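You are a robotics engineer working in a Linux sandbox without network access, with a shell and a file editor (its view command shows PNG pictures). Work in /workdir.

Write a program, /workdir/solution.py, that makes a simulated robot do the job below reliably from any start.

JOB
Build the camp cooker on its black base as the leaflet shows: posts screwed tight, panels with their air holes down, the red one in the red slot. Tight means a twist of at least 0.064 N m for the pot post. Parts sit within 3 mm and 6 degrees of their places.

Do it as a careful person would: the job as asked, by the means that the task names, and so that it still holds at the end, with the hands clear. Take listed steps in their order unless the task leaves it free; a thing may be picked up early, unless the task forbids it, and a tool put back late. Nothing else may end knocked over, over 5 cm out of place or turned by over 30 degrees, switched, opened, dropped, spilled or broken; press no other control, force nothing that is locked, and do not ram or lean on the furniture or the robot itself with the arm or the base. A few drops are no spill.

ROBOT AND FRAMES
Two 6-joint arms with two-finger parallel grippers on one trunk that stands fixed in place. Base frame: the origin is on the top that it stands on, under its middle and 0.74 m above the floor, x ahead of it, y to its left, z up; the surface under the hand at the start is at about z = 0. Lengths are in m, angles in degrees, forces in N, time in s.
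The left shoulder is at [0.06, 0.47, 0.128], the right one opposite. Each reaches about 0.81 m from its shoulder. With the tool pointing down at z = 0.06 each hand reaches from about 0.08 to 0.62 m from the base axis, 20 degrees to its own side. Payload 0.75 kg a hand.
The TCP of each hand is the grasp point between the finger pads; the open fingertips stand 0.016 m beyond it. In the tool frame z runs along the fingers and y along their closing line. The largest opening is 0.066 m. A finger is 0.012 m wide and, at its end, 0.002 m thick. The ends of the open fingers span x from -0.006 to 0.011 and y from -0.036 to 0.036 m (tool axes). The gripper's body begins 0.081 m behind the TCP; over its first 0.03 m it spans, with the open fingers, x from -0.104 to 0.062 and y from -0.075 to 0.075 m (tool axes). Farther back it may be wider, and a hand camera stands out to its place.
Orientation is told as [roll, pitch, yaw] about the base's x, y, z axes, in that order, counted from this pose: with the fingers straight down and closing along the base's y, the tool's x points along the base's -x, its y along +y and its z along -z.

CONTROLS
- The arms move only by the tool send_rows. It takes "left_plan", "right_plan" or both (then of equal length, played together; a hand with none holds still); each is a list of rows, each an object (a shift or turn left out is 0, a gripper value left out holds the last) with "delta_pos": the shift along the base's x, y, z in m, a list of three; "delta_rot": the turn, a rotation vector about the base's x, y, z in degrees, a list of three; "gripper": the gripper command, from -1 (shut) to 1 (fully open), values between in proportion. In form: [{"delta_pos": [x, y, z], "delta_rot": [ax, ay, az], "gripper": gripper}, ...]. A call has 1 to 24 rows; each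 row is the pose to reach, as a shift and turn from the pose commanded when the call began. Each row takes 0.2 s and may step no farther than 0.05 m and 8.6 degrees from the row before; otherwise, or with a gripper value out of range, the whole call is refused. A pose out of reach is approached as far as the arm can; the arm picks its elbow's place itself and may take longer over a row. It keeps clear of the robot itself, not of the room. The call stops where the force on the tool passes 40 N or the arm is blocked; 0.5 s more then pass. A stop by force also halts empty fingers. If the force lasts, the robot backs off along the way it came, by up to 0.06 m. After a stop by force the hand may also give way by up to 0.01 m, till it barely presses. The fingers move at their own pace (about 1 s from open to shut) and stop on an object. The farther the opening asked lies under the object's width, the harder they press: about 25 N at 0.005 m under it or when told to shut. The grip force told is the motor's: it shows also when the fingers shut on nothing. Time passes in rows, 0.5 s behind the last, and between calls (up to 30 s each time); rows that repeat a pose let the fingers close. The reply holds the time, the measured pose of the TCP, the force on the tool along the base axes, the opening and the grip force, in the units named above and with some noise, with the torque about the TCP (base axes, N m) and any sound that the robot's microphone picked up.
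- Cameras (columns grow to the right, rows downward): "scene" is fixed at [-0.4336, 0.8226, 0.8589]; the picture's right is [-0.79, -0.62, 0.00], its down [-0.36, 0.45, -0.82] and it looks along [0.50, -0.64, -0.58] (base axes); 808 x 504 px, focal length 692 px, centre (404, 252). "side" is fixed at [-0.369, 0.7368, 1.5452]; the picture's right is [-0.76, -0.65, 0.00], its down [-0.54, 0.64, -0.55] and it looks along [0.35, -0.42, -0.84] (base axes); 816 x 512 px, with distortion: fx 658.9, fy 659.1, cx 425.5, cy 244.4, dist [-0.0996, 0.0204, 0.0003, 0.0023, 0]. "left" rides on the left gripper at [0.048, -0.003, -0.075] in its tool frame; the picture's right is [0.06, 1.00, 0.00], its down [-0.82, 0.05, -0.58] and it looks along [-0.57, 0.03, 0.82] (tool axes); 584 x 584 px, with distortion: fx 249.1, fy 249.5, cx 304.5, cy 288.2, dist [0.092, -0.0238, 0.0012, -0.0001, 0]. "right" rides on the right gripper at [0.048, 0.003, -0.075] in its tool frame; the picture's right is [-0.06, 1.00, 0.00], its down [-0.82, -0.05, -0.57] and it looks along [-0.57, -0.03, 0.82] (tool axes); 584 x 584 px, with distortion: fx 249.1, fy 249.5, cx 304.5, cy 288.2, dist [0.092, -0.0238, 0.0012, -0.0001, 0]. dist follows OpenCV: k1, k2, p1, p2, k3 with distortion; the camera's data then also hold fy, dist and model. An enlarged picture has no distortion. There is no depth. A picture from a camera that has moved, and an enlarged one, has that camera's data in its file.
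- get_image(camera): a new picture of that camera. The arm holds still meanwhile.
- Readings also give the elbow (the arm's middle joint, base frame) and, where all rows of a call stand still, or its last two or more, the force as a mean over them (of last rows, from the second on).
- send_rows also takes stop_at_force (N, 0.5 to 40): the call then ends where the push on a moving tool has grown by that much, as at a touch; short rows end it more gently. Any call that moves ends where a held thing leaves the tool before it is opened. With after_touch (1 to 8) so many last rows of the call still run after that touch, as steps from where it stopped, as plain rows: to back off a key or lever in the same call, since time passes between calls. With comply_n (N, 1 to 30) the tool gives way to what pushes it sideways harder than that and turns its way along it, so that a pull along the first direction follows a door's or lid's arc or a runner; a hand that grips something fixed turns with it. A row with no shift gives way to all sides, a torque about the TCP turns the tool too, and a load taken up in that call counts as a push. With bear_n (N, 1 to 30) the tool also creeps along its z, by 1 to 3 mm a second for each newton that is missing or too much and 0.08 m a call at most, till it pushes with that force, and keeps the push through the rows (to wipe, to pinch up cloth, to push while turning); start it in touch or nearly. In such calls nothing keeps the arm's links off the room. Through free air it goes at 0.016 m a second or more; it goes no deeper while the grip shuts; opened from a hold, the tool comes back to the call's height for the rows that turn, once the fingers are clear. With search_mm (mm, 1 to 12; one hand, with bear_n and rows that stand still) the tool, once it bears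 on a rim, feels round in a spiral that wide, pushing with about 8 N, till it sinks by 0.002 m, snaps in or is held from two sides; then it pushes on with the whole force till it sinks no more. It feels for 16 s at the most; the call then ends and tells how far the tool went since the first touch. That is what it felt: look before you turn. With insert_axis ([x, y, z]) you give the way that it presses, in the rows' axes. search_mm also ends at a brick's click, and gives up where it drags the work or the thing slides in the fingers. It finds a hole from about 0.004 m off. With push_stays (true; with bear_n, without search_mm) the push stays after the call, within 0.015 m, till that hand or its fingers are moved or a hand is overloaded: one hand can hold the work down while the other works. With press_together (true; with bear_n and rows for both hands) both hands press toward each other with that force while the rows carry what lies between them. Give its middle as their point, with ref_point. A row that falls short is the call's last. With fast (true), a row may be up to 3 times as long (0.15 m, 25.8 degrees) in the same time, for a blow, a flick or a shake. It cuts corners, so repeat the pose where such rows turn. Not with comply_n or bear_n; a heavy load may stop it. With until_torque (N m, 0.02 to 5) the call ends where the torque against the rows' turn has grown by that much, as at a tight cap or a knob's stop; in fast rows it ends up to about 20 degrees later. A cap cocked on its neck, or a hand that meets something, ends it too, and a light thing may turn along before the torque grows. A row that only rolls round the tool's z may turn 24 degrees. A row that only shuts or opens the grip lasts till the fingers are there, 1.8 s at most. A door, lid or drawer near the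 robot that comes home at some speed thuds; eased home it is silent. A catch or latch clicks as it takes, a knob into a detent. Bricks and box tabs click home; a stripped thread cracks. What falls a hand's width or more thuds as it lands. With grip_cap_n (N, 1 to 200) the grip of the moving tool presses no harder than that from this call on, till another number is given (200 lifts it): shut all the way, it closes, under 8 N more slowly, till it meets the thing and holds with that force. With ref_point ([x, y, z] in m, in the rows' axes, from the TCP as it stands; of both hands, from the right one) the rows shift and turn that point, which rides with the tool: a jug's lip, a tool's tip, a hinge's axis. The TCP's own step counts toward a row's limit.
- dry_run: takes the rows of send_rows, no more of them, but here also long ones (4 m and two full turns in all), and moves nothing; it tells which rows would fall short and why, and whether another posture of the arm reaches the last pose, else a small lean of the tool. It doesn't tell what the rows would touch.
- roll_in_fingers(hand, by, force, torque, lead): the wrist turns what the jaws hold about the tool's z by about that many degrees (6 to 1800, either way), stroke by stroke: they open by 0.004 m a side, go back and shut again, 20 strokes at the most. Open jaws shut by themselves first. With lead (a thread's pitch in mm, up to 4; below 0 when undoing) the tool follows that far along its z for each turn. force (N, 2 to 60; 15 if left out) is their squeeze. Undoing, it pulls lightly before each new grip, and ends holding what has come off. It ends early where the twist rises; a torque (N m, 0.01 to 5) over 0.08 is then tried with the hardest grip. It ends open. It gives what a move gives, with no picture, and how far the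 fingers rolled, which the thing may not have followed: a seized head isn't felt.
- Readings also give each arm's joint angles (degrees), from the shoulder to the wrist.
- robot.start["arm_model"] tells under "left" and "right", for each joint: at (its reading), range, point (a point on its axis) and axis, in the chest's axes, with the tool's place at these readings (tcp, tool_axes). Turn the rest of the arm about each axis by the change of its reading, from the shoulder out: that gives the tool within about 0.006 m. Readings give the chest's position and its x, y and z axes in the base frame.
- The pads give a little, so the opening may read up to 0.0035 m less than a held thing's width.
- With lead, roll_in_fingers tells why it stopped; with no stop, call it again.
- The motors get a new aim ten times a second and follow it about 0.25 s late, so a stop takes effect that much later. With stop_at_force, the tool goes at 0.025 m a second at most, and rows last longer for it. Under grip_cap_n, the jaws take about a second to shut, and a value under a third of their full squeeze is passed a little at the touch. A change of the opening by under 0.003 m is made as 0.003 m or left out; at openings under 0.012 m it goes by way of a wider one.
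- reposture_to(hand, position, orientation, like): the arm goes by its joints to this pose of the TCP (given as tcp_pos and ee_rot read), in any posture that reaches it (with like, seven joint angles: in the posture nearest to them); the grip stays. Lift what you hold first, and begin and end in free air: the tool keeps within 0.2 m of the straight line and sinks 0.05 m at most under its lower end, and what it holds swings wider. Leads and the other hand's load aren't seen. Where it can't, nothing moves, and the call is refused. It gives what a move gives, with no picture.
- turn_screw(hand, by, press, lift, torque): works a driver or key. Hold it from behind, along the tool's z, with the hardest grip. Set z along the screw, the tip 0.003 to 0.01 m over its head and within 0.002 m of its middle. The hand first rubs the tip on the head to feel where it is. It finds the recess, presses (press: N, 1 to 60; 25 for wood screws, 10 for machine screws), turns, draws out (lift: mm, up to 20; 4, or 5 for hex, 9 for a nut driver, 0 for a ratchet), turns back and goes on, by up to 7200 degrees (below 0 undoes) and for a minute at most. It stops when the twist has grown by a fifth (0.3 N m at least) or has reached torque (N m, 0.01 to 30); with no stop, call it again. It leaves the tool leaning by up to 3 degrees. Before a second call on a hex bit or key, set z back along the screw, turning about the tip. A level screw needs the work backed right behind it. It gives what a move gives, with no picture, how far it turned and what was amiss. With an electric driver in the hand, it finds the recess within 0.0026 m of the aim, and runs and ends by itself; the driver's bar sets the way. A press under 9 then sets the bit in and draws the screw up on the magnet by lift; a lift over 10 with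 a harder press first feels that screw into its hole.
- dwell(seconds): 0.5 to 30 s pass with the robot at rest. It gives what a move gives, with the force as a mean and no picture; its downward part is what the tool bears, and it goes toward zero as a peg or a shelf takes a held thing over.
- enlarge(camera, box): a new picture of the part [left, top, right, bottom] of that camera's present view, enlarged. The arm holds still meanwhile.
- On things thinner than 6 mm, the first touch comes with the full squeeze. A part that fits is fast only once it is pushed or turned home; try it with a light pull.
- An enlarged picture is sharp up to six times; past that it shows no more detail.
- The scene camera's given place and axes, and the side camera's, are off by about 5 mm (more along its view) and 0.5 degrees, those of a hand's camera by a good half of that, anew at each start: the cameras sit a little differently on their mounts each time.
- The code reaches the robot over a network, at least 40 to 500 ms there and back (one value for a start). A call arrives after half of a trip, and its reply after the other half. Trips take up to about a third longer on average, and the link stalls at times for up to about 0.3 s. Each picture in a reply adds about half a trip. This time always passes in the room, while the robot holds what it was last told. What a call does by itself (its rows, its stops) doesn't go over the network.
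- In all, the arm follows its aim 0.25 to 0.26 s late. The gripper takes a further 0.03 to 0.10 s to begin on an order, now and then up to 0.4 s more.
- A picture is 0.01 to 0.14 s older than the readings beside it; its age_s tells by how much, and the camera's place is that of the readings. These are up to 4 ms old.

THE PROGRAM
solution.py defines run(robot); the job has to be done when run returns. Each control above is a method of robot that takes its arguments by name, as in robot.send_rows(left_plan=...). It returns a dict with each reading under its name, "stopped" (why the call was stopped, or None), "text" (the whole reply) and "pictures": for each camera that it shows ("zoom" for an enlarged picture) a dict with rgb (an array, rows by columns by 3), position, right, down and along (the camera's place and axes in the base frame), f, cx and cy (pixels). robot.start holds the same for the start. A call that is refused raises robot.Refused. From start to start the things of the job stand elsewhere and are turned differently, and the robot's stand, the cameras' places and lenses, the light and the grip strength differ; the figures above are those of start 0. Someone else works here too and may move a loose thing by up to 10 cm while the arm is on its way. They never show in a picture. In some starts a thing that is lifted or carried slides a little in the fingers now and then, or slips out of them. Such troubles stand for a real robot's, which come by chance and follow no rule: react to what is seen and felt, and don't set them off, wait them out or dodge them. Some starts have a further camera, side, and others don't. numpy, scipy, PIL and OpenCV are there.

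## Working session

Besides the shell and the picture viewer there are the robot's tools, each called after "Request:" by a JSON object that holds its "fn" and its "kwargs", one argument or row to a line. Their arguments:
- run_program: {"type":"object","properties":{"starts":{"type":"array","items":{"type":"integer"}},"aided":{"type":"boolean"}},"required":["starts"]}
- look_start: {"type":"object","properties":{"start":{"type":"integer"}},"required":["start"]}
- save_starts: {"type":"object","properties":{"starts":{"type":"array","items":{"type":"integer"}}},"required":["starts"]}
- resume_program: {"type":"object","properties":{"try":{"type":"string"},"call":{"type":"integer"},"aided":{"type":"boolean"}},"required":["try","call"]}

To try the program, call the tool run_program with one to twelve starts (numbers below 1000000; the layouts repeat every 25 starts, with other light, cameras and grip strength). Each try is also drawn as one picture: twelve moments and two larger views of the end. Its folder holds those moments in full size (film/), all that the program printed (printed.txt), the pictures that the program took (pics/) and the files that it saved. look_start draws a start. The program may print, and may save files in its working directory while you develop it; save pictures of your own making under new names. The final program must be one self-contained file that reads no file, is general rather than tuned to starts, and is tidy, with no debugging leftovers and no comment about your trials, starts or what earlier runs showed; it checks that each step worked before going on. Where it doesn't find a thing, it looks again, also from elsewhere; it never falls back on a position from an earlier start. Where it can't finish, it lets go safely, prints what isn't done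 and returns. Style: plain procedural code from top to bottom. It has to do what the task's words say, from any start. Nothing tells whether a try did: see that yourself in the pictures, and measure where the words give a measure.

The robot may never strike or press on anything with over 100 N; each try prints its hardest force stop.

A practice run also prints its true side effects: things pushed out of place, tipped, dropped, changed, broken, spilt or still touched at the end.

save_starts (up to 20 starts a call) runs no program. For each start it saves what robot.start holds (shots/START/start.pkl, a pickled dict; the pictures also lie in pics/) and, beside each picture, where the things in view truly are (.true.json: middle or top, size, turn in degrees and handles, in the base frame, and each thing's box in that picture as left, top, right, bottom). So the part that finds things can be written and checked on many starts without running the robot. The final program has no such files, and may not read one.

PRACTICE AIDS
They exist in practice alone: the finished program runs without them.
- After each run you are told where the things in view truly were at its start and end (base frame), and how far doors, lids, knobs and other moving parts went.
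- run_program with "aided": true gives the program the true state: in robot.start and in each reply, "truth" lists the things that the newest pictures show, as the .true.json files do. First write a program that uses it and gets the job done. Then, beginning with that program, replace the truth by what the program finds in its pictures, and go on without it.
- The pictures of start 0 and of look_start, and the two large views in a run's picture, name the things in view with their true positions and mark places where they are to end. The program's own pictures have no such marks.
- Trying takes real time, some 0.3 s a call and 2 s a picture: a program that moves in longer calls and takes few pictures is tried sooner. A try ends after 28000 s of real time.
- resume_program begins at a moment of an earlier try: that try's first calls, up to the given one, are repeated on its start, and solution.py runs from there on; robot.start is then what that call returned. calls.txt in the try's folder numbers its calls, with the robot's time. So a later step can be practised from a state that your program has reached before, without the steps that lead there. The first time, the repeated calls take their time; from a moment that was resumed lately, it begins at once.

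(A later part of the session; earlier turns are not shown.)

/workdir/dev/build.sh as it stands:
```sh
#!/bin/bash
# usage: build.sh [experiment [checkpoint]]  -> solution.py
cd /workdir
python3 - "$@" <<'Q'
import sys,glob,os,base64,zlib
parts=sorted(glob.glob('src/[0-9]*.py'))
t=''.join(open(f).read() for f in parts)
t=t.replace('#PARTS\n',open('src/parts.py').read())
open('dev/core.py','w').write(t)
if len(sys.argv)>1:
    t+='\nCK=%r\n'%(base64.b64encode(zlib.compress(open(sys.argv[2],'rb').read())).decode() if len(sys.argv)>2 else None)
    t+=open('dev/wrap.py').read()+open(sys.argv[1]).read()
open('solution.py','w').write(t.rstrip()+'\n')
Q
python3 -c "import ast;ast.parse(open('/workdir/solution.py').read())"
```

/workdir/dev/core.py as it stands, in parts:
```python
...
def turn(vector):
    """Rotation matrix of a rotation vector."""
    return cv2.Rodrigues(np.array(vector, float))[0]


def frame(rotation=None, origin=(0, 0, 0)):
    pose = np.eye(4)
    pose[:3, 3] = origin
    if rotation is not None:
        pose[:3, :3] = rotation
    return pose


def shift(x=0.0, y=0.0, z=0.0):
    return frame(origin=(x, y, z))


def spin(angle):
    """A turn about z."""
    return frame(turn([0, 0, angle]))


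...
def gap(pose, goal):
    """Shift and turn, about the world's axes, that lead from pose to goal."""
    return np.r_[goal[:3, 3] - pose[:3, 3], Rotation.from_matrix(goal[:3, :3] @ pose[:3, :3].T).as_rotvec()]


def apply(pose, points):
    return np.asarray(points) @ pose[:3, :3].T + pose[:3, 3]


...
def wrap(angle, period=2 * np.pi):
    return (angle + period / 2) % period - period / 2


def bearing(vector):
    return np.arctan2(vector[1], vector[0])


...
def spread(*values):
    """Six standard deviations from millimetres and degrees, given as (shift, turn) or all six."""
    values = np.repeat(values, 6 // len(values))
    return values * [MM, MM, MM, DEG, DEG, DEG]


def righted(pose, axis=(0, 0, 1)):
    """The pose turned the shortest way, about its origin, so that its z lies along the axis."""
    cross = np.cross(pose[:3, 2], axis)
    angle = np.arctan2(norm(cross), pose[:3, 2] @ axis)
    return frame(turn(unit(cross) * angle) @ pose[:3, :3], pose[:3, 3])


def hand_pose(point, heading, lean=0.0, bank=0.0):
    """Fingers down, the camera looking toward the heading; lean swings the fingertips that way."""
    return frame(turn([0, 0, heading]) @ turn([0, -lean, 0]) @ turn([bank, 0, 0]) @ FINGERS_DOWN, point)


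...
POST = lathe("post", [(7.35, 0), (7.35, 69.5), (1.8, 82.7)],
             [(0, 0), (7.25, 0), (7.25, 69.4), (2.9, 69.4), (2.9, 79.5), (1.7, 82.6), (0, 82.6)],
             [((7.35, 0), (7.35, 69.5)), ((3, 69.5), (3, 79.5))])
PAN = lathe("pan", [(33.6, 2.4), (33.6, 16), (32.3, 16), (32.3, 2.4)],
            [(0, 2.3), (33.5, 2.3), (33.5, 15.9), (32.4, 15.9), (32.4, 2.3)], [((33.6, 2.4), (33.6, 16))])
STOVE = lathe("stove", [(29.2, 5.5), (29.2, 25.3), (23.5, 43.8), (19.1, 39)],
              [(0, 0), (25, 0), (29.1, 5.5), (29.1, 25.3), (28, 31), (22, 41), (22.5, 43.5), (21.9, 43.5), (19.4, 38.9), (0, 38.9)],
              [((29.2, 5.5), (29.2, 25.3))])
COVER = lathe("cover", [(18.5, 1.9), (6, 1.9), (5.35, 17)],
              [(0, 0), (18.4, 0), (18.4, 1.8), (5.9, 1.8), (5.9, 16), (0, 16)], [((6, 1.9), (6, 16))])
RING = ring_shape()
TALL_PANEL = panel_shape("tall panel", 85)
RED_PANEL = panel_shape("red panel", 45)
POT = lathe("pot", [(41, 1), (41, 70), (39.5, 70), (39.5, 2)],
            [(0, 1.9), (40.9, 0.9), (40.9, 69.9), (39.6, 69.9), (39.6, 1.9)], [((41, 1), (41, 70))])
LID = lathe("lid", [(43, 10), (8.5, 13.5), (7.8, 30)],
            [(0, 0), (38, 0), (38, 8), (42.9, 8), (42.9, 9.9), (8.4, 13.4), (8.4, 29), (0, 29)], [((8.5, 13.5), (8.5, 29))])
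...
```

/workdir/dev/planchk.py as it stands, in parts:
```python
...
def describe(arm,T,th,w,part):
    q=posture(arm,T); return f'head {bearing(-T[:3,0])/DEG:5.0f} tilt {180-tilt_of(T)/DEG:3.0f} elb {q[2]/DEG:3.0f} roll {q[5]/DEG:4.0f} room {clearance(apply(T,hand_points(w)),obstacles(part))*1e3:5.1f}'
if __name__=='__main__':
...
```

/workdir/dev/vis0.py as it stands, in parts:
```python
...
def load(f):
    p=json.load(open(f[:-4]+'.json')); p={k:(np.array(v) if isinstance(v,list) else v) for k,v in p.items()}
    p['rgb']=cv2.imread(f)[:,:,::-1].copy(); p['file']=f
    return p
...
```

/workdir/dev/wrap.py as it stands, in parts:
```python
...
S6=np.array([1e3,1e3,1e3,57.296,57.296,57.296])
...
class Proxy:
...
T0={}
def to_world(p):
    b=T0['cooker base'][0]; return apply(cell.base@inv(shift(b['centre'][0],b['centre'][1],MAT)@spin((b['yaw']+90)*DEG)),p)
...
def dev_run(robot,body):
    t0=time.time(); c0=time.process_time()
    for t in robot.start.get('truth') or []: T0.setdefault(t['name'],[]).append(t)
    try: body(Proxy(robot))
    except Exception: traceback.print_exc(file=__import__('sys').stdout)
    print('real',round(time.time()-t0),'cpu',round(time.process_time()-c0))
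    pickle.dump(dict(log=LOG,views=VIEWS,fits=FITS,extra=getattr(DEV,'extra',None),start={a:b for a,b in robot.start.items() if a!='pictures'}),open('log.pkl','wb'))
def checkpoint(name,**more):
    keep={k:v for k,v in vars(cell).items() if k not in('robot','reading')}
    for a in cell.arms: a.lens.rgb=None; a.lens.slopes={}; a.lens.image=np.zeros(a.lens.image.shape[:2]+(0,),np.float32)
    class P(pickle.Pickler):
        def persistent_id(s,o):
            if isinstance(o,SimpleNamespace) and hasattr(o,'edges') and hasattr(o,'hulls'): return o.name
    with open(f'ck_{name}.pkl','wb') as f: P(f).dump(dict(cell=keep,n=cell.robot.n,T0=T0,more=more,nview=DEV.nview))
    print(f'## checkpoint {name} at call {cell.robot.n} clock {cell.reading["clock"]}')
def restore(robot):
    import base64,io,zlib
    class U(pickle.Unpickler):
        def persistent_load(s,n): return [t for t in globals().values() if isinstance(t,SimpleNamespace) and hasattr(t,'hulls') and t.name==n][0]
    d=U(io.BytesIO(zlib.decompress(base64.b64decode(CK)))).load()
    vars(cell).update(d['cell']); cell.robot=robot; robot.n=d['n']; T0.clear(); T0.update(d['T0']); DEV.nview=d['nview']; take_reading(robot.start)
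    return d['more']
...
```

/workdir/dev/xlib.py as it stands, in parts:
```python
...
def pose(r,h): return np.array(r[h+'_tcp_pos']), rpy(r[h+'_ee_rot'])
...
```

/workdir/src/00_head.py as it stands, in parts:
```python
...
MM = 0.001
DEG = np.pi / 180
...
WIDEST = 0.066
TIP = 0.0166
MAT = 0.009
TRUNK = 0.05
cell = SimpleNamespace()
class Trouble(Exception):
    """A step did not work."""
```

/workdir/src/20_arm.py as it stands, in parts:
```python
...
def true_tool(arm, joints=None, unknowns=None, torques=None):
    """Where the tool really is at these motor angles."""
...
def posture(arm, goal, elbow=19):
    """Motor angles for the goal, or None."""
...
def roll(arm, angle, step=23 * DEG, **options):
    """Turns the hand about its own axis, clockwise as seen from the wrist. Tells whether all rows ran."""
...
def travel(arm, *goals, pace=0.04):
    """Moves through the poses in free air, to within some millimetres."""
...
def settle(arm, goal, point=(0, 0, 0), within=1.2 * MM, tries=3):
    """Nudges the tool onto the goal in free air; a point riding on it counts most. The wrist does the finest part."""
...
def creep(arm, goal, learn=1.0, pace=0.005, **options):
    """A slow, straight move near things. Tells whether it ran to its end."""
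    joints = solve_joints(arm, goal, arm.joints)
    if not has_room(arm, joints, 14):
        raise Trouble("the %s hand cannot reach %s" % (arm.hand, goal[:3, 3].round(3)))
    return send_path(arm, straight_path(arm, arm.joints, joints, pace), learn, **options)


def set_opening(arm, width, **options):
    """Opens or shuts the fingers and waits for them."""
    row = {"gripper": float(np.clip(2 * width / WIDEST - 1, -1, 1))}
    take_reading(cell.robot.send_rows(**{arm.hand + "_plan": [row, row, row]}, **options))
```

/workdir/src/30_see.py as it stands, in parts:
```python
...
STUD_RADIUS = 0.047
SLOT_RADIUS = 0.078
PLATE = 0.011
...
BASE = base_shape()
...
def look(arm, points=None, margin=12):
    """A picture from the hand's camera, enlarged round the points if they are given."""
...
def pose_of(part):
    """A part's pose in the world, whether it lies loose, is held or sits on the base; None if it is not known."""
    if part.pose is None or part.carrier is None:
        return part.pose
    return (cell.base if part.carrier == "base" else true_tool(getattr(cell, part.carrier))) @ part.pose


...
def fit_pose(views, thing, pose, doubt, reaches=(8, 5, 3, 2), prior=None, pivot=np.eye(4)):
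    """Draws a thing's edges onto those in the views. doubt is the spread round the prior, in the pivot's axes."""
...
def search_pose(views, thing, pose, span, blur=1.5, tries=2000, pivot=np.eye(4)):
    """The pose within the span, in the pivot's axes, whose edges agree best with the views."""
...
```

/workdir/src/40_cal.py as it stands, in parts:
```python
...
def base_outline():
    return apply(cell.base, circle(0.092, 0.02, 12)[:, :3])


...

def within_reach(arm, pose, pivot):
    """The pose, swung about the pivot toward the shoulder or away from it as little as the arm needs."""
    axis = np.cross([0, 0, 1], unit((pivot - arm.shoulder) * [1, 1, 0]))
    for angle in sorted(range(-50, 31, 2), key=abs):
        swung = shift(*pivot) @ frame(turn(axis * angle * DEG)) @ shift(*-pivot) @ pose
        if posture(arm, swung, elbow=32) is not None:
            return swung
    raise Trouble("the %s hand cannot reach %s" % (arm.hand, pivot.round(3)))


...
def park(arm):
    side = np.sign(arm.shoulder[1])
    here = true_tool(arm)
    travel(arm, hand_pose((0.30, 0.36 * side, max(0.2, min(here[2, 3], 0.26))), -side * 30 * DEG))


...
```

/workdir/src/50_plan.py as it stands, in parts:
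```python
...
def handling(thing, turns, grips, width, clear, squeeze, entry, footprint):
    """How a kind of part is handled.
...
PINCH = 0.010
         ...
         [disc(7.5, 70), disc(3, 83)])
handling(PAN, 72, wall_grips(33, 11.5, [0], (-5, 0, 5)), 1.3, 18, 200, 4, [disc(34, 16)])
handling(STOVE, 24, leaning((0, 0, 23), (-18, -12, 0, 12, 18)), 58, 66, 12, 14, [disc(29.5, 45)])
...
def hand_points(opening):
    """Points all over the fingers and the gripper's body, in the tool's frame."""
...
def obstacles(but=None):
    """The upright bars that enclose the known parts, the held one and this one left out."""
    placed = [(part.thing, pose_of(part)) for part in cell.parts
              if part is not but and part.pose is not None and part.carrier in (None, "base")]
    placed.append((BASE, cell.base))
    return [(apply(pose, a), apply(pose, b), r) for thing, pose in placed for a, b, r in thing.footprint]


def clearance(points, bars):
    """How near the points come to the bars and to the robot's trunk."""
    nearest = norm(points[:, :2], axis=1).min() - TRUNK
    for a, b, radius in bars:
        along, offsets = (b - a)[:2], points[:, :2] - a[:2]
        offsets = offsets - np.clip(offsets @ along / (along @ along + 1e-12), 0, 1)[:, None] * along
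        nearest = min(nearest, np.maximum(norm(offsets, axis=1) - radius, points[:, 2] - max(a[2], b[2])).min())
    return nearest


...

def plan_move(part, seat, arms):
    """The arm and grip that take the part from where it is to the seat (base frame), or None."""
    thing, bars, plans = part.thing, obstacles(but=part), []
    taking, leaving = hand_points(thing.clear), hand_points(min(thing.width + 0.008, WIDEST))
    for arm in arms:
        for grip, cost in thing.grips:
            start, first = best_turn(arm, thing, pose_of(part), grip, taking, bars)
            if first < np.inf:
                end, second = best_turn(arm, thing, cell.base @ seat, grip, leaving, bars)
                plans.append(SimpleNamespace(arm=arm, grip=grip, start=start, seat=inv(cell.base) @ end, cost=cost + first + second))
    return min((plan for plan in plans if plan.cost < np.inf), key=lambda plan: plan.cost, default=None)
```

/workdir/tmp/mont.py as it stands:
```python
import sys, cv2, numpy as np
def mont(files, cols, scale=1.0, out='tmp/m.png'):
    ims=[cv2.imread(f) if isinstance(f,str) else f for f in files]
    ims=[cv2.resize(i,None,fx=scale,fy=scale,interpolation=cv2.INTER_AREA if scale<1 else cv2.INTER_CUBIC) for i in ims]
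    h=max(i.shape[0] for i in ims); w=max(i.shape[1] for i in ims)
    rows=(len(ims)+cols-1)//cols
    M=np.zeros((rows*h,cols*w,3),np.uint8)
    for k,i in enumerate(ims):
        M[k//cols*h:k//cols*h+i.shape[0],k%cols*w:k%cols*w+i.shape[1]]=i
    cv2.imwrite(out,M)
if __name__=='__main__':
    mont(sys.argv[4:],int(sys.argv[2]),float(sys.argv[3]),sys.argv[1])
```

```bash
cd /workdir && python3 - <<'P'
s=open('src/50_plan.py').read()
old=s[s.index('def clearance('):s.index('def plan_move')]
new='''def clearances(points, bars):
    """How near the points come to the robot's trunk and to each bar."""
    rooms = [norm(points[:, :2], axis=1).min() - TRUNK]
    for a, b, radius in bars:
        along, offsets = (b - a)[:2], points[:, :2] - a[:2]
        offsets = offsets - np.clip(offsets @ along / (along @ along + 1e-12), 0, 1)[:, None] * along
        rooms.append(np.maximum(np.hypot(*offsets.T) - radius, points[:, 2] - max(a[2], b[2])).min())
    return np.array(rooms)


def awkwardness(arm, tool, points, bars):
    """A cost of working at this pose: a stretched arm, little room, a far-turned wrist."""
    wrist = apply(tool, [0, 0, -0.2]) + [0, 0, 0.035] - arm.shoulder
    stretch = max(0.0, norm(wrist) - 0.572) / 0.01
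    if stretch > 3.5:
        return np.inf
    crowding = np.exp(np.minimum(-clearances(apply(tool, points), bars) / 0.004, 4)).sum()
    return stretch ** 2 + 12 * crowding + abs(wrap(bearing(-tool[:3, 0]) - bearing(wrist))) / np.pi


def best_turn(arm, thing, pose, grip, points, bars):
    """Among the turns in which the thing looks the same, the pose that suits the grip best, and its cost."""
    bars = [bar for bar in bars if norm((bar[0] - pose[:3, 3])[:2]) < 0.16 + bar[2]]
    poses = [pose @ spin(2 * np.pi * k / thing.turns) for k in range(thing.turns)]
    costs = [awkwardness(arm, option @ grip, points, bars) for option in poses]
    for k in np.argsort(costs)[:12]:
        if costs[k] < np.inf and all(posture(arm, shift(z=z) @ poses[k] @ grip) is not None for z in (0, 0.035)):
            return poses[k], costs[k]
    return pose, np.inf


'''
s=s.replace(old,new).replace('handling(PAN, 72,','handling(PAN, 72,')
open('src/50_plan.py','w').write(s)
s=open('dev/planchk.py').read()
s=s.replace("{clearance(apply(T,hand_points(w)),obstacles(part))*1e3:5.1f}","{np.sort(clearances(apply(T,hand_points(w)),obstacles(part)))[:3]*1e3}")
open('dev/planchk.py','w').write(s)
P
cat > src/60_move.py <<'P'
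# ---------------------------------------------------------------- taking and putting


def sight(arm, thing, pose, span, doubt, pivot=np.eye(4)):
    """Looks closely at a thing that should be near this pose."""
    view = look(arm, apply(pose, thing.edges[:, :3]), margin=12)
    return fit_pose([view], thing, search_pose([view], thing, pose, span, 3, pivot=pivot), doubt, pivot=pivot)


def sight_base(arm):
    """Notes where the base is now; it slides a little when it is worked on."""
    view = look(arm, base_outline(), margin=4)
    guess = search_pose([view], BASE, cell.base, spread(4, 4, 0.5, 0, 0, 3), blur=2, tries=800)
    fit = fit_pose([view], BASE, guess, spread(2, 2, 1, 0.3, 0.3, 1), reaches=(5, 3, 2, 2))
    if fit.share > 0.5 and fit.count > 25:
        cell.base = shift(*fit.pose[:3, 3]) @ spin(bearing(fit.pose[:3, 0]))
    return fit.share > 0.5 and fit.count > 25


def sight_held(arm, part):
    """Notes how the part sits in the fingers."""
    pivot = inv(part.pose) @ shift(0.003, 0, PINCH)
    fit = sight(arm, part.thing, pose_of(part), spread(2, 1, 3, 5, 5, 2), spread(2, 1, 2, 4, 4, 2), pivot)
    if fit.share > 0.4:
        part.pose = inv(true_tool(arm)) @ fit.pose
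    return fit.share > 0.4


def aloft(arm, tool):
    """The pose raised till the hand and what it holds pass over everything."""
    points = [apply(part.pose, part.thing.edges[:, :3]) for part in cell.parts if part.carrier == arm.hand]
    points = apply(tool, np.concatenate(points + [[(0, 0, TIP)]]))
    lowest = points[points[:, 2].argmin()]
    rise = max(0.0, max(max(a[2], b[2]) for a, b, _ in obstacles()) + 0.02 - lowest[2])
    raised = shift(z=rise) @ tool
    return raised if posture(arm, raised) is not None else within_reach(arm, raised, lowest + [0, 0, rise], elbow=22)


def carry(arm, goal):
    """Goes up, across and down to the goal."""
    here = true_tool(arm)
    if norm(gap(here, goal)[:2]) < 0.015 and norm(gap(here, goal)[3:]) < 20 * DEG:
        return travel(arm, goal)
    stops = [stop for stop, end in ((aloft(arm, here), here), (aloft(arm, goal), goal)) if stop[2, 3] > end[2, 3] + 0.003]
    travel(arm, *stops, goal)


def take(plan, part):
    """Grips the part and lifts it clear."""
    arm, thing = plan.arm, part.thing
    set_opening(arm, thing.clear)
    carry(arm, shift(z=0.035) @ plan.start @ plan.grip)
    fit = sight(arm, thing, plan.start, spread(7, 7, 3, 4, 4, 4 * (thing.turns < 6)), spread(5, 5, 3, 4, 4, 4 if thing.turns < 6 else 0.01))
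    if fit.share < 0.4:
        raise Trouble("the %s is not where it was" % thing.name)
    part.pose, part.carrier = fit.pose, None
    goal = fit.pose @ plan.grip
    creep(arm, goal @ shift(z=-0.022))
    creep(arm, goal, learn=0.5)
    settle(arm, goal, (0, 0, PINCH))
    note("before shut", arm, goal, (0, 0, PINCH))
    tool = true_tool(arm)
    set_opening(arm, 0, grip_cap_n=thing.squeeze)
    note("shut", arm, goal, (0, 0, PINCH))
    part.pose, part.carrier = inv(tool) @ fit.pose, arm.hand
    creep(arm, shift(z=0.03) @ goal, pace=0.008)
    sight_held(arm, part)


def put(plan, part):
    """Sets the held part into its seat and lets it go."""
    arm, thing = plan.arm, part.thing

    def goal(height):
        return shift(z=height) @ cell.base @ plan.seat @ inv(part.pose)
    carry(arm, goal(thing.entry + 0.018))
    for attempt in range(5):
        sight_base(arm)
        sight_held(arm, part)
        foot = part.pose[:3, 3]
        creep(arm, goal(thing.entry + 0.006), learn=0.6)
        note("above", arm, goal(0), foot)
        settle(arm, goal(thing.entry + 0.006), foot, 1.5 * MM, 2)
        note("settled", arm, goal(0), foot)
        creep(arm, goal(-0.004), learn=0)
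        note("down", arm, goal(0), foot)
        sight_held(arm, part)
        note("seen", arm, goal(0), foot)
        if (pose_of(part) - cell.base @ plan.seat)[2, 3] < 0.45 * thing.entry:
            break
        creep(arm, goal(thing.entry + 0.012))
    else:
        raise Trouble("the %s did not go into its seat" % thing.name)
    release(arm, part)


def release(arm, part):
    """Takes the push off, opens the fingers and draws them away."""
    here = true_tool(arm)
    creep(arm, shift(z=0.001) @ here, learn=0)
    part.pose, part.carrier = inv(cell.base) @ pose_of(part), "base"
    set_opening(arm, min(WIDEST, part.thing.width + 0.011))
    note("opened", arm, here, (0, 0, PINCH))
    creep(arm, shift(z=0.035) @ here, pace=0.008)


def check_seat(arm, part, seat):
    """Sights the part on the base; tells how far it is from its seat, as a shift and a turn."""
    thing = part.thing
    sight_base(arm)
    fit = sight(arm, thing, pose_of(part), spread(3, 3, 3, 3, 3, 3 * (thing.turns < 6)), spread(3, 3, 3, 4, 4, 4 if thing.turns < 6 else 0.01))
    part.pose = inv(cell.base) @ fit.pose
    return gap(seat, part.pose)


def screw(arm, part):
    """Screws a post that stands on its stud down, stroke by stroke, till the twist rises."""
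    set_opening(arm, 0.028)
    axis = pose_of(part)[:3, 3]
    carry(arm, hand_pose(axis + [0, 0, 0.105], bearing(axis - arm.shoulder)))
    check_seat(arm, part, part.pose)
    for stroke in range(9):
        if stroke:
            set_opening(arm, 0.028)
        roll(arm, arm.joints[5] - STROKE / 2)
        sight_base(arm)
        axis = pose_of(part)[:3, 3]
        grip = righted(frame(true_tool(arm)[:3, :3], (axis[0], axis[1], MAT + PLATE + 0.066)), (0, 0, -1))
        if not stroke:
            creep(arm, grip)
        settle(arm, grip, (0, 0, PINCH), 1.5 * MM, 2)
        note("stroke", arm, grip, (0, 0, PINCH))
        set_opening(arm, 0, grip_cap_n=200)
        if not roll(arm, STROKE, until_torque=0.08):
            break
    note("tight", arm, grip, (0, 0, PINCH))
    if arm.joints[5] < -STROKE / 2 + 15 * DEG:
        set_opening(arm, 0.028)
        roll(arm, -90 * DEG)
        set_opening(arm, 0)
    roll(arm, 20 * DEG, 4 * DEG, until_torque=0.14)
    note("home", arm, grip, (0, 0, PINCH))
    set_opening(arm, 0.028)
    creep(arm, shift(z=0.04) @ righted(true_tool(arm), (0, 0, -1)), pace=0.008)


STROKE = 310 * DEG


def note(*_):
    pass
P
sed -i 's/^def within_reach(arm, pose, pivot):/def within_reach(arm, pose, pivot, elbow=32):/; s/if posture(arm, swung, elbow=32) is not None/if posture(arm, swung, elbow) is not None/' src/40_cal.py
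cat > dev/x2.py <<'P'
def err(arm,goal,point=(0,0,0)): return gap(true_tool(arm)@shift(*point),goal@shift(*point))*S6
def note(tag,arm,goal,point): print(f'   {tag:12s} c{cell.robot.n} t{cell.reading["clock"]} off',-err(arm,goal,point),'open',round(arm.opening*1e3,1),'F',arm.force,'Mz',cell.reading[arm.hand+'_moment'][2])
NAMES={'pot post':POST,'priming pan':PAN,'red can stove':STOVE,'copper filler cover':COVER,'pot ring':RING,'tall windscreen panel':TALL_PANEL,'low windscreen panel':RED_PANEL,'blue brew pot':POT,'blue brew lid':LID}
def parts_from_truth():
    cell.parts=[]
    for n,th in NAMES.items():
        for t in T0[n]:
            c=to_world(t['centre']); P=shift(c[0],c[1],c[2]-t['size'][2]/2)@spin((t['yaw']+(90 if th is RING else 180 if th is POT else 0))*DEG+bearing(cell.base[:3,0]))
            if th is POT: P=P@shift(0.0145)
            if t['tilt']>4: P=P@shift(z=t['size'][2]/2)@frame(turn(inv(P[:3,:3])@[0,-t['tilt']*DEG,0]))@shift(z=-t['size'][2]/2)
            cell.parts.append(SimpleNamespace(thing=th,pose=P,carrier=None))
slot=lambda a: spin(a*DEG)@shift(SLOT_RADIUS,0,PLATE)@spin(90*DEG)
stud=lambda a: spin(a*DEG)@shift(STUD_RADIUS,0,PLATE)
def loose(th): return min([p for p in cell.parts if p.thing is th and p.carrier is None],key=lambda p:p.pose[1,3])
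def rel(name,seat):
    b=[t for t in cell.robot.truth or [] if t['name']=='cooker base']
    if not b: return print('   no truth')
    B=shift(*b[0]['centre'][:2],MAT)@spin((b[0]['yaw']+90)*DEG); T=[t for t in cell.robot.truth if NAMES.get(t['name']) is name]
    if T:
        t=min(T,key=lambda t:norm(apply(inv(B),t['centre'])[:2]-seat[:2,3])); print('   TRUTH',name.name,(apply(inv(B),t['centre'])-seat[:3,3]-[0,0,t['size'][2]/2])*1e3,'yaw',t['yaw'],'tilt',t['tilt'],'base',b[0]['centre'],b[0]['yaw'])
def other(arm): return cell.left if arm is cell.right else cell.right
def away(arm):
    if abs(true_tool(arm)[1,3])<0.3:
        travel(arm,aloft(arm,true_tool(arm))); park(arm)
def step(th,seat,part=None,arms=None):
    part=part or loose(th); pl=plan_move(part,seat,arms or cell.arms); print('==',th.name,pl.arm.hand,round(pl.cost,1),'t',cell.reading['clock'])
    away(other(pl.arm)); take(pl,part); put(pl,part); print('   seat',check_seat(pl.arm,part,cell.base*0+pl.seat)*S6); rel(th,seat); return part,pl
def fix():
    if not hasattr(cell,'parts'): parts_from_truth()
P
cat dev/x2.py > dev/e12.py; cat >> dev/e12.py <<'P'
def body(robot):
    restore(robot); parts_from_truth(); P=[]
    for a in (-120,0,120):
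        p,pl=step(POST,stud(a)@shift(z=0.0035)); P.append(p)
    checkpoint('set')
    screw(cell.left,P[2]); print(check_seat(cell.left,P[2],stud(120))*S6); rel(POST,stud(120)); away(cell.left)
    for p,a in zip(P,(-120,0)):
        screw(cell.right,p); print(check_seat(cell.right,p,stud(a))*S6); rel(POST,stud(a))
    checkpoint('posts')
def run(robot): dev_run(robot,body)
P
dev/build.sh; (cd dev; python3 planchk.py 2 | cut -c1-200); dev/build.sh dev/e12.py runs/017_start0/ck_cal.pkl
```

```text
start 2 [ 0.34 -0.06] 15
post       right cost   1.0 pick head    75 tilt  16 elb  54 roll   -6 room [35.61 38.42 46.8 ] | put head    60 tilt  16 elb 102 roll   -5 room [37. 37. 37.] 0.2s
post       left  cost   1.8 pick head   -90 tilt  22 elb 122 roll  -54 room [16.84 22.27 28.31] | put head   -60 tilt  22 elb  57 roll   -2 room [36.63 36.63 37.1 ] 0.1s
post       left  cost   0.4 pick head   -45 tilt   0 elb 117 roll    7 room [47.07 49.99 60.  ] | put head   -60 tilt   0 elb  52 roll    3 room [36.4 36.4 36.4] 0.2s
pan        right cost  13.7 pick head    62 tilt   0 elb 131 roll   -0 room [31.93 36.65 51.26] | put head    30 tilt   0 elb  80 roll   23 room [4.9  4.98 5.61] 0.5s
stove      right cost  12.9 pick head    49 tilt  18 elb  81 roll  -13 room [22.98 28.8  31.81] | put head    -0 tilt  18 elb  61 roll   49 room [1.73 9.25 9.25] 0.2s
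cover      right cost  20.4 pick head    32 tilt   0 elb 107 roll   10 room [23.36 24.15 25.59] | put head    30 tilt   0 elb  72 roll   26 room [-1.6  11.06 11.28] 0.1s
ring       right cost   0.4 pick head    62 tilt   0 elb 137 roll  -35 room [33.7 44.7 93.5] | put head    30 tilt   0 elb  75 roll   21 room [23.76 26.03 26.57] 0.1s
tall panel NONE
tall panel left  cost   8.1 pick head    -0 tilt  30 elb  63 roll   32 room [12.94 50.29 57.64] | put head   150 tilt  30 elb  47 roll -130 room [ 9.52 12.11 12.33] 0.1s
tall panel left  cost   6.0 pick head    -0 tilt  30 elb 118 roll   66 room [14.42 50.16 85.45] | put head   -90 tilt  30 elb  50 roll  -46 room [ 9.72 11.68 12.3 ] 0.1s
tall panel left  cost   4.2 pick head    -0 tilt  10 elb 110 roll   35 room [ 17.94 112.81 125.75] | put head   -30 tilt  10 elb  59 roll   28 room [ 6.68 10.64 31.03] 0.1s
tall panel left  cost   2.8 pick head    -0 tilt   0 elb 107 roll   23 room [140.5 150.8 152. ] | put head  -150 tilt   0 elb  63 roll  -87 room [10.64 11.1  12.18] 0.1s
red panel  left  cost  37.7 pick head    -0 tilt   0 elb  72 roll   47 room [31.  37.5 37.5] | put head    90 tilt   0 elb  47 roll  159 room [-1.46 -1.38 18.88] 0.0s
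pot        right cost   0.2 pick head    60 tilt   0 elb 114 roll  -35 room [57.12 63.59 87.08] | put head    60 tilt   0 elb  60 roll    1 room [33.2 39.7 41.7] 0.5s
lid        left  cost   4.6 pick head   -74 tilt  25 elb 165 roll  -66 room [236.02 262.4  272.03] | put head   -60 tilt  25 elb  55 roll    3 room [ 6.18 26.26 57.98] 0.1s
```

Request:
{"fn": "resume_program", "kwargs": {
  "try": "017_start0",
  "call": 47,
  "aided": true
}}

```text
start 0: the program ran to its end; ended at 327 s after 158 calls; force stops 0; side effects: none; picture: runs/020_start0/film.png
truly, at the start (base frame, m): priming pan middle [0.163, -0.089, 0.013], turned 28.0 degrees; red can stove middle [0.43, -0.22, 0.032], turned -90.0 degrees; copper filler cover middle [0.34, -0.22, 0.018], turned -90.0 degrees; pot ring middle [0.222, -0.367, 0.02], turned 100.0 degrees; blue brew pot middle [0.41, -0.359, 0.044], turned -90.0 degrees; blue brew lid middle [0.194, 0.307, 0.024], turned -151.0 degrees; low windscreen panel middle [0.4, 0.1, 0.032], turned 0.0 degrees; tall windscreen panel middle [0.4, 0.148, 0.052], turned 0.0 degrees; tall windscreen panel middle [0.4, 0.193, 0.052], turned 0.0 degrees; tall windscreen panel middle [0.4, 0.238, 0.052], turned 0.0 degrees; tall windscreen panel middle [0.4, 0.283, 0.052], turned 0.0 degrees; tall windscreen panel middle [0.4, 0.328, 0.052], turned 0.0 degrees; pot post middle [0.265, 0.095, 0.051], turned -90.0 degrees; pot post middle [0.265, 0.15, 0.051], turned -90.0 degrees; pot post middle [0.265, 0.205, 0.051], turned -90.0 degrees; cooker base middle [0.335, -0.055, 0.02], turned -90.0 degrees
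truly, at the end (base frame, m): priming pan middle [0.162, -0.089, 0.013], turned 28.0 degrees; red can stove middle [0.43, -0.22, 0.032], turned -90.0 degrees; copper filler cover middle [0.34, -0.22, 0.018], turned -90.0 degrees; pot ring middle [0.222, -0.367, 0.02], turned 100.0 degrees; blue brew pot middle [0.41, -0.359, 0.044], turned -90.0 degrees; blue brew lid middle [0.194, 0.307, 0.024], turned -151.0 degrees; low windscreen panel middle [0.4, 0.1, 0.032], turned 0.0 degrees; tall windscreen panel middle [0.4, 0.149, 0.051], turned 0.0 degrees; tall windscreen panel middle [0.4, 0.194, 0.051], turned 0.0 degrees; tall windscreen panel middle [0.4, 0.239, 0.051], turned 0.0 degrees; tall windscreen panel middle [0.4, 0.284, 0.051], turned 0.0 degrees; tall windscreen panel middle [0.4, 0.329, 0.051], turned 0.0 degrees; pot post middle [0.308, -0.088, 0.064], turned -87.0 degrees; pot post middle [0.379, -0.048, 0.065], turned -61.0 degrees; pot post middle [0.309, -0.007, 0.061], turned -107.0 degrees; cooker base middle [0.332, -0.048, 0.02], turned -91.0 degrees
52] open 14.2 F [-0.2  0.2  0.6] Mz -0.12
   home         c178 t288.3 off [ -0.91   1.96   0.07   0.37   0.11 107.75] open 14.0 F [ 1.1 -2.7  1.4] Mz 0.09
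      fit41 c181 v[63] base share 0.95 n 329 at [326.5  -38.33   9.07] tilt 0.2 d [-0.13  0.05  0.33  0.07  0.23 -0.15]
      fit42 c182 v[64] post share 0.76 n 69 at [303.34   2.53  21.44] tilt 0.5 d [ 0.2   0.21  0.67  0.03  0.17 -0.  ]
[   0.47    0.24    1.36   -0.84   -0.12 -179.06]
   TRUTH post [-0.21 -0.11 -0.5 ] yaw -107.0 tilt 0 base [0.332, -0.048, 0.02] -91.0
      fit43 c188 v[65] base share 0.99 n 275 at [326.15 -38.78   9.04] tilt 0.0 d [ 0.04  0.05  0.2   0.04 -0.01  0.01]
      fit44 c189 v[66] post share 0.77 n 70 at [302.36 -79.72  25.4 ] tilt 0.3 d [-0.52 -0.5   3.02  0.47 -0.23  0.  ]
      fit45 c191 v[67] base share 0.99 n 275 at [326.66 -38.42   8.96] tilt 0.2 d [ 0.04 -0.11 -0.4  -0.19  0.11  0.05]
   stroke       c192 t312.7 off [ 0.91  0.71 -0.3  -0.38 -0.08  0.23] open 28.1 F [0.4 1.1 0.9] Mz 0.02
      fit46 c197 v[68] base share 0.96 n 192 at [326.13 -37.9    8.92] tilt 0.2 d [ 0.02  0.06  0.05 -0.19  0.04 -0.2 ]
   stroke       c199 t322.0 off [ 0.89  0.27  0.17  0.33 -0.18 -0.  ] open 28.0 F [ 1.6  1.6 -1.1] Mz 0.06
      fit47 c204 v[69] base share 0.98 n 225 at [326.55 -38.33   8.83] tilt 0.2 d [ 0.05 -0.1  -0.06 -0.22  0.05 -0.02]
Traceback (most recent call last):
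  File "solution.py", line 1163, in dev_run
    try: body(Proxy(robot))
         ~~~~^^^^^^^^^^^^^^
  File "solution.py", line 1220, in body
    screw(cell.right,p); print(check_seat(cell.right,p,stud(a))*S6); rel(POST,stud(a))
    ~~~~~^^^^^^^^^^^^^^
  File "solution.py", line 1092, in screw
    settle(arm, grip, (0, 0, PINCH), 1.5 * MM, 2)
    ~~~~~~^^^^^^^^^^^^^^^^^^^^^^^^^^^^^^^^^^^^^^^
  File "solution.py", line 320, in settle
    send_path(arm, [arm.joints + step * share for share in (0.6, 1)], np.array([1, 1, 1, 0.6, 0.5, 0.8]) * free)
    ~~~~~~~~~^^^^^^^^^^^^^^^^^^^^^^^^^^^^^^^^^^^^^^^^^^^^^^^^^^^^^^^^^^^^^^^^^^^^^^^^^^^^^^^^^^^^^^^^^^^^^^^^^^^
  File "solution.py", line 247, in send_path
    reading = cell.robot.send_rows(**{arm.hand + "_plan": rows}, **options)
  File "solution.py", line 1124, in f
    r=getattr(s._r,name)(**k); s.n+=1
Refused: row 1 steps farther than a row can; nothing moved
real 340 cpu 8
```

```bash
cd /workdir && cat > dev/pr.sh <<'P'
#!/bin/bash
# compact print of a run
grep -v 'fit.* base share [01].[89]' /workdir/runs/$1/printed.txt | sed -E 's/ +/ /g; s/\[ /[/g; s/ \]/]/g; s/stopped in row.*\(left hand\): |stopped in row.*\(right hand\): //; s/; the commanded.*//' | cut -c1-${2:-150}
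P
chmod +x dev/pr.sh; dev/pr.sh 020_start0 | head -75
```

```text
== post right 1.4 t 89.7
 fit1 c53 v[23] post share 0.85 n 77 at [256.11 102.11 10.24] tilt 0.5 d [0.01 -0.45 2.39 0.86 -0.34 -0.]
 before shut c57 t112.1 off [-0.24 0.47 0.49 -0.18 0.1 0.07] open 36.0 F [-2.1 -5. -1.] Mz -0.02
 shut c58 t113.7 off [-0.04 0.91 0.58 -0.09 0.07 0.16] open 14.0 F [-0.6 -1.7 0.6] Mz 0.0
 fit2 c60 v[24] post share 0.88 n 60 at [256.39 101.04 32.15] tilt 1.9 d [-0.34 -0.97 2.41 1.4 -0.34 -0.04]
 fit3 c62 v[25] base share 1.00 n 294 at [329.26 -46.23 8.73] tilt 0.0 d [0.13 -0.03 0.03 0.03 0. -0.]
 fit4 c63 v[26] post share 0.82 n 56 at [307.8 -86.5 52.59] tilt 0.5 d [-0.29 -0.55 0.99 0.32 -0.31 -0.01]
 above c64 t122.6 off [-1.75 1.93 11.49 0.18 0.34 -0.02] open 14.0 F [0. 0.8 0.5] Mz -0.03
 settled c65 t123.6 off [-0.14 -0.61 12.71 -0.05 0.1 0.07] open 14.0 F [1.6 3.3 -1.2] Mz 0.03
 down c66 t125.6 off [4.1 4.19 5.08 0.91 -0.69 -0.54] open 14.1 F [-0.5 -0.3 8.1] Mz 0.0
 fit5 c67 v[27] post share 0.58 n 37 at [312.16 -84.01 28.07] tilt 0.8 d [0.13 -0.12 1.06 0.5 -0.55 -0.03]
 seen c67 t125.6 off [5.6 3.36 4.83 -0.7 -0.46 1.05] open 14.1 F [-0.5 -0.3 8.1] Mz 0.0
 fit7 c70 v[29] post share 0.89 n 58 at [302.37 -92.39 43.38] tilt 4.4 d [-0.63 -0.87 1.06 0.28 -0.18 0.02]
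 above c71 t129.6 off [0.87 -1.31 13.53 -0.22 0.05 0.02] open 14.1 F [1.5 2.2 -1.1] Mz 0.03
 settled c72 t130.7 off [-0.59 -0.8 13.53 -0.09 0.1 0.05] open 14.1 F [2.3 1.9 -1.1] Mz 0.03
 down c73 t132.7 off [-0.81 0.54 -0.1 0.38 -0.04 -0.03] open 14.1 F [-2.5 -4. 7.9] Mz 0.0
 fit8 c74 v[30] post share 0.90 n 61 at [306.31 -88.15 23.15] tilt 0.2 d [-0.39 -0.59 0.98 0.55 -0.42 -0.]
 seen c74 t132.7 off [-0.01 -0.8 -0.32 0.12 -0.11 0.14] open 14.1 F [-2.5 -4. 7.9] Mz 0.0
 opened c76 t135.4 off [-0.68 1.72 3.75 0.36 -0.05 -0.07] open 25.1 F [0.8 1.8 -0.3] Mz -0.01
 fit10 c79 v[32] post share 0.88 n 80 at [305.92 -87.88 23.9] tilt 0.4 d [-0.39 -0.34 0.71 0.31 -0.06 0.]
 seat [-0.35 0. 0.64 0.33 -0.19 0.2]
 TRUTH post [-0.5 -0.3 0.] yaw -111.0 tilt 0 base [0.335, -0.055, 0.02] -90.0
== post left 1.8 t 137.6
 fit11 c84 v[33] post share 0.85 n 77 at [255.3 158.45 10.33] tilt 0.5 d [-0.09 0.25 0.53 -0.31 0.02 -0.]
 before shut c88 t155.2 off [0.09 -0.72 0.09 -0.37 0.01 0.21] open 36.0 F [0.2 -0.3 -0.4] Mz -0.01
 shut c89 t156.8 off [-0.14 -0.8 0.71 -0.29 0.11 0.06] open 14.0 F [-0.7 0.4 0.] Mz 0.04
 fit12 c91 v[34] post share 0.91 n 62 at [255.26 159.77 38.23] tilt 0.3 d [-0.05 0.17 0.32 -0.32 0.02 -0.]
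 fit14 c94 v[36] post share 0.83 n 57 at [375.94 -44.25 45.83] tilt 0.4 d [-0.47 0.12 1.04 -1.51 -0.76 -0.05]
 above c95 t165.9 off [1.1 -1.27 19.34 -0.09 -0.09 0.1] open 14.0 F [0.6 -0.4 -0.2] Mz 0.02
 settled c96 t167.0 off [-0.09 -0.64 15.05 -0.02 0.04 -0.11] open 14.0 F [2.4 -5.9 -1.5] Mz 0.03
 down c97 t169.2 off [2.24 -1.85 4.89 -0.64 -0.77 -0.08] open 14.0 F [0.4 -1.9 7.] Mz -0.02
 fit15 c98 v[37] post share 0.87 n 59 at [376.73 -43.2 27.87] tilt 2.3 d [-0.58 0.62 1.3 -1.39 -0.84 -0.03]
 seen c98 t169.2 off [0.87 1.51 4.49 2.02 1.02 1.33] open 14.0 F [0.4 -1.9 7.] Mz -0.02
 fit17 c101 v[39] post share 0.88 n 60 at [376.81 -41.68 41.93] tilt 0.8 d [-0.68 0.56 1.08 -1.09 -0.49 -0.05]
 above c102 t173.2 off [-1.15 -0.89 15.42 -0.03 -0.18 -0.15] open 14.0 F [1.9 -2.9 -0.9] Mz 0.05
 settled c103 t174.2 off [-0.41 0.47 14.03 -0.21 -0.18 -0.22] open 14.0 F [2.7 -4.7 -1.2] Mz 0.02
 down c104 t176.2 off [2.04 -2.04 4.91 -0.88 -0.57 -0.08] open 14.0 F [-0.4 -0.7 5.] Mz -0.06
 fit18 c105 v[40] post share 0.87 n 59 at [377.42 -43.74 27.51] tilt 0.9 d [-0.41 -0.06 -0.38 0.55 0.83 -0.13]
 seen c105 t176.2 off [1.15 0.84 4.3 0.72 0.53 0.15] open 14.0 F [-0.4 -0.7 5.] Mz -0.06
 fit20 c108 v[42] post share 0.94 n 64 at [375.67 -43.6 42.29] tilt 0.4 d [-0.86 0.64 1.13 -1.2 -0.3 -0.13]
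 above c109 t180.5 off [-0.14 -1.18 19.49 -0.4 -0.39 -0.48] open 14.0 F [0. 0.2 -0.3] Mz -0.06
 settled c111 t182.5 off [-0.56 -0.24 11.48 0.04 0.2 0.04] open 14.0 F [-1.3 1.3 -0.9] Mz -0.01
 down c112 t184.4 off [-0.35 -0.3 -0.04 -0.16 0.12 0.06] open 14.0 F [-2.7 3.9 8.7] Mz 0.02
 fit21 c113 v[43] post share 0.88 n 60 at [376.07 -43.92 22.63] tilt 0.2 d [-0.21 -0.29 -0.19 -0.56 -0.03 -0.1]
 seen c113 t184.4 off [-0.24 0.84 -0.56 0.1 0.21 -1.04] open 14.0 F [-2.7 3.9 8.7] Mz 0.02
 opened c115 t187.1 off [-0.14 -1.25 1.38 -0.24 0.13 -0.07] open 25.0 F [0.4 -0.7 -0.8] Mz 0.02
 fit23 c118 v[45] post share 0.85 n 77 at [375.83 -43.1 23.75] tilt 0.5 d [-0.37 0.38 1.2 -0.61 -0.4 -0.]
 seat [-0.61 0.53 0.63 -0.44 -0.32 -1.08]
 TRUTH post [-0. 1. 0.] yaw -60.0 tilt 0 base [0.335, -0.055, 0.02] -90.0
== post left 0.1 t 189.3
 fit24 c121 v[46] post share 0.77 n 70 at [253.89 212.97 9.64] tilt 0.1 d [-0.18 0.07 0.61 -0.17 -0.03 0.]
 before shut c123 t200.1 off [0.43 -0.69 -0.24 -0.07 0.04 -0.08] open 36.0 F [-0.3 -0.9 1.3] Mz 0.03
 shut c124 t201.7 off [-0.91 0.24 -1.51 0.1 0.69 0.3] open 14.1 F [-1.1 -0.6 2.9] Mz 0.0
 fit25 c126 v[47] post share 0.83 n 49 at [253.29 213.2 40.8] tilt 1.1 d [-0.06 0.07 0. -0.04 -0.04 -0.]
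 fit27 c129 v[49] post share 0.86 n 51 at [305.81 -5.19 49.76] tilt 0.2 d [-0.31 0.33 0.81 -0.17 -0.13 -0.02]
 above c130 t211.2 off [0.05 0.93 13.86 0.07 0.22 0.12] open 14.1 F [2.8 -5.1 0.1] Mz 0.0
 settled c130 t211.2 off [0.05 0.93 13.86 0.07 0.22 0.12] open 14.1 F [2.8 -5.1 0.1] Mz 0.0
 down c131 t213.3 off [2.94 -1.48 4.91 -0.91 -0.6 -0.02] open 14.1 F [2.3 -2. 10.5] Mz 0.05
 fit28 c132 v[50] post share 0.77 n 48 at [304.9 -1.54 28.68] tilt 3.9 d [-0.41 0.22 -0.12 0.15 0.32 0.]
 seen c132 t213.3 off [0.61 3.62 4.96 3.23 2.23 1.24] open 14.1 F [2.3 -2. 10.5] Mz 0.05
 fit30 c135 v[52] post share 0.84 n 52 at [305.22 -3.19 43.06] tilt 0.2 d [-0.47 0.48 0.22 0.23 0.25 -0.02]
 above c136 t217.4 off [0.23 0.76 13.85 0.01 -0.06 0.09] open 14.1 F [0.9 -1.3 -0.7] Mz -0.01
 settled c136 t217.4 off [0.23 0.76 13.85 0.01 -0.06 0.09] open 14.1 F [0.9 -1.3 -0.7] Mz -0.01
 down c137 t219.4 off [-0.38 -0.9 0.09 -0.37 -0.05 0.03] open 14.2 F [1. 0.2 2.3] Mz 0.01
 fit31 c138 v[53] post share 0.84 n 52 at [303.81 -4.9 23.3] tilt 0.1 d [0.28 -0.05 0.57 -0.36 -0.44 0.02]
 seen c138 t219.4 off [-0.28 0.33 -0.28 -0.1 0.05 1.03] open 14.2 F [1. 0.2 2.3] Mz 0.01
 opened c140 t222.1 off [-0.35 -1.35 0.62 -0.05 -0.13 -0.09] open 25.1 F [0.1 -0.2 -0.8] Mz 0.03
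 fit33 c143 v[55] post share 0.64 n 58 at [306.39 -7.23 23.66] tilt 2.4 d [0.48 -0.04 0.83 -0.37 -0.66 0.01]
 seat [2.04 -2.52 0.09 -1.74 -1.69 0.95]
 TRUTH post [-0.5 -0.7 0.] yaw -90.0 tilt 0 base [0.335, -0.054, 0.02] -90.0
## checkpoint set at call 143 clock 224.3
 fit35 c147 v[57] post share 0.68 n 62 at [304.69 -5.82 23.99] tilt 1.2 d [-0.31 0.84 0.84 0.41 0.07 0.]
 fit36 c149 v[58] base share 1.00 n 295 at [328.8 -45.62 8.8] tilt 0.2 d [0.04 0.13 0.1 0.21 0.04 -0.05]
 stroke c152 t236.4 off [-0.15 0.16 -1.13 0.2 -0.12 -0.09] open 28.1 F [2.3 -3.1 -0.2] Mz 0.02
 fit37 c157 v[59] base share 1.00 n 230 at [328.15 -43.99 9.16] tilt 0.3 d [0.14 -0.16 0.05 0.25 0.07 0.09]
```

```bash
cd /workdir && dev/pr.sh 020_start0 | sed -n 76,100p; python3 - <<'P'
import pickle,numpy as np
L=pickle.load(open('runs/020_start0/log.pkl','rb'))
for l in L['log'][-14:]:
    a=l['args']; p=a.get('right_plan'); print(l['n'],l['name'],len(p) if p else '',{k:np.round(v,1).tolist() for k,v in p[-1].items()} if p else '',l['r']['clock'],l['r']['right_joint angles'],l['r']['stopped'], [t for t in l['r']['text'].split('\n') if t.split(':')[0] not in l['r']][:2] if p else '')
P
```

```text
 stroke c157 t246.3 off [0.25 -1.24 0.39 0.18 0.01 -0.] open 28.0 F [0.8 -0.1 -0.4] Mz -0.03
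 stroke c163 t258.5 off [0.83 -0.33 0.67 0.01 -0. 0.2] open 28.1 F [2. -5.5 0.4] Mz 0.04
 stroke c169 t269.7 off [0.19 0.72 -0.11 -0.17 0.18 0.09] open 28.1 F [2.8 -4.4 1.3] Mz 0.0
 stroke c175 t280.6 off [-1.14 -0.6 0.1 -0.38 -0.14 -0.01] open 28.1 F [1.5 -5.1 0.5] Mz 0.0
 [177 send_rows] the torque grew by the amount asked
 tight c177 t285.3 off [-0.89 2.34 0.06 0.11 -0.58 126.52] open 14.2 F [-0.2 0.2 0.6] Mz -0.12
 home c178 t288.3 off [-0.91 1.96 0.07 0.37 0.11 107.75] open 14.0 F [1.1 -2.7 1.4] Mz 0.09
 fit42 c182 v[64] post share 0.76 n 69 at [303.34 2.53 21.44] tilt 0.5 d [0.2 0.21 0.67 0.03 0.17 -0.]
[0.47 0.24 1.36 -0.84 -0.12 -179.06]
 TRUTH post [-0.21 -0.11 -0.5] yaw -107.0 tilt 0 base [0.332, -0.048, 0.02] -91.0
 fit44 c189 v[66] post share 0.77 n 70 at [302.36 -79.72 25.4] tilt 0.3 d [-0.52 -0.5 3.02 0.47 -0.23 0.]
 stroke c192 t312.7 off [0.91 0.71 -0.3 -0.38 -0.08 0.23] open 28.1 F [0.4 1.1 0.9] Mz 0.02
 stroke c199 t322.0 off [0.89 0.27 0.17 0.33 -0.18 -0.] open 28.0 F [1.6 1.6 -1.1] Mz 0.06
Traceback (most recent call last):
 File "solution.py", line 1163, in dev_run
 try: body(Proxy(robot))
 ~~~~^^^^^^^^^^^^^^
 File "solution.py", line 1220, in body
 screw(cell.right,p); print(check_seat(cell.right,p,stud(a))*S6); rel(POST,stud(a))
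 ~~~~~^^^^^^^^^^^^^^
 File "solution.py", line 1092, in screw
 settle(arm, grip, (0, 0, PINCH), 1.5 * MM, 2)
 ~~~~~~^^^^^^^^^^^^^^^^^^^^^^^^^^^^^^^^^^^^^^^
 File "solution.py", line 320, in settle
 send_path(arm, [arm.joints + step * share for share in (0.6, 1)], np.array([1, 1, 1, 0.6, 0.5, 0.8]) * free)Traceback (most recent call last):
  File "<stdin>", line 4, in <module>
KeyError: 'clock'
```

```bash
cd /workdir && python3 - <<'P'
import pickle,numpy as np
L=pickle.load(open('runs/020_start0/log.pkl','rb'))
for l in L['log'][-15:]:
    a=l['args']; p=a.get('right_plan')
    if p: print(l['n'],l['name'],len(p),{k:np.round(v,1).tolist() for k,v in p[-1].items()},l['r']['clock'],l['r']['right_joint angles'],l['r']['stopped'], [t for t in l['r']['text'].split('\n') if t.split(':')[0] not in l['r']][:2])
P
python3 tmp/mont.py tmp/m.png 4 0.62 runs/020_start0/v0{27,50,55,64}.png
```

```text
190 send_rows 7 {'delta_rot': [-0.3, -3.7, 156.5]} 309.0 [56.9, 20.5, 0.0, 81.6, 0.6, 77.7, -157.4] None []
192 send_rows 14 {'delta_pos': [-0.0, 0.0, -0.0], 'delta_rot': [0.2, -0.1, -0.7]} 312.7 [57.0, 22.9, 0.0, 85.7, 0.5, 70.8, -157.7] None []
193 send_rows 3 {'gripper': -1.0} 314.1 [57.0, 22.9, 0.0, 85.8, 0.6, 70.7, -157.7] None []
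194 send_rows 14 {'delta_rot': [0.7, 7.8, -309.9]} 317.5 [57.2, 22.8, 0.0, 86.0, 0.6, 70.4, 151.7] None []
195 send_rows 3 {'gripper': -0.2} 318.9 [57.2, 22.8, 0.0, 86.1, 0.8, 70.4, 152.3] None []
196 send_rows 1 {'delta_rot': [-0.0, -0.1, 2.7]} 319.7 [57.2, 22.9, 0.0, 86.1, 0.6, 70.4, 150.5] None []
198 send_rows 2 {'delta_pos': [0.0, -0.0, 0.0], 'delta_rot': [1.4, -0.6, -0.6]} 321.0 [57.2, 22.4, 0.0, 86.4, 0.9, 70.2, 150.0] None []
199 send_rows 2 {'delta_pos': [0.0, 0.0, 0.0], 'delta_rot': [0.5, -0.5, -0.6]} 322.0 [57.0, 22.4, 0.0, 86.4, 0.8, 70.0, 150.0] None []
200 send_rows 3 {'gripper': -1.0} 323.6 [57.0, 22.3, 0.0, 86.4, 1.1, 70.1, 150.0] None []
201 send_rows 14 {'delta_rot': [6.9, 17.9, -309.4]} 324.6 [56.9, 22.3, 0.0, 86.4, 1.1, 70.0, 174.9] None []
202 send_rows 3 {'gripper': -0.2} 326.0 [56.6, 22.3, 0.0, 86.4, 1.0, 69.8, 175.1] None []
203 send_rows 1 {'delta_rot': [0.5, 1.2, -20.1]} 326.8 [56.5, 22.3, 0.0, 86.4, 1.2, 69.8, 175.2] None []
```

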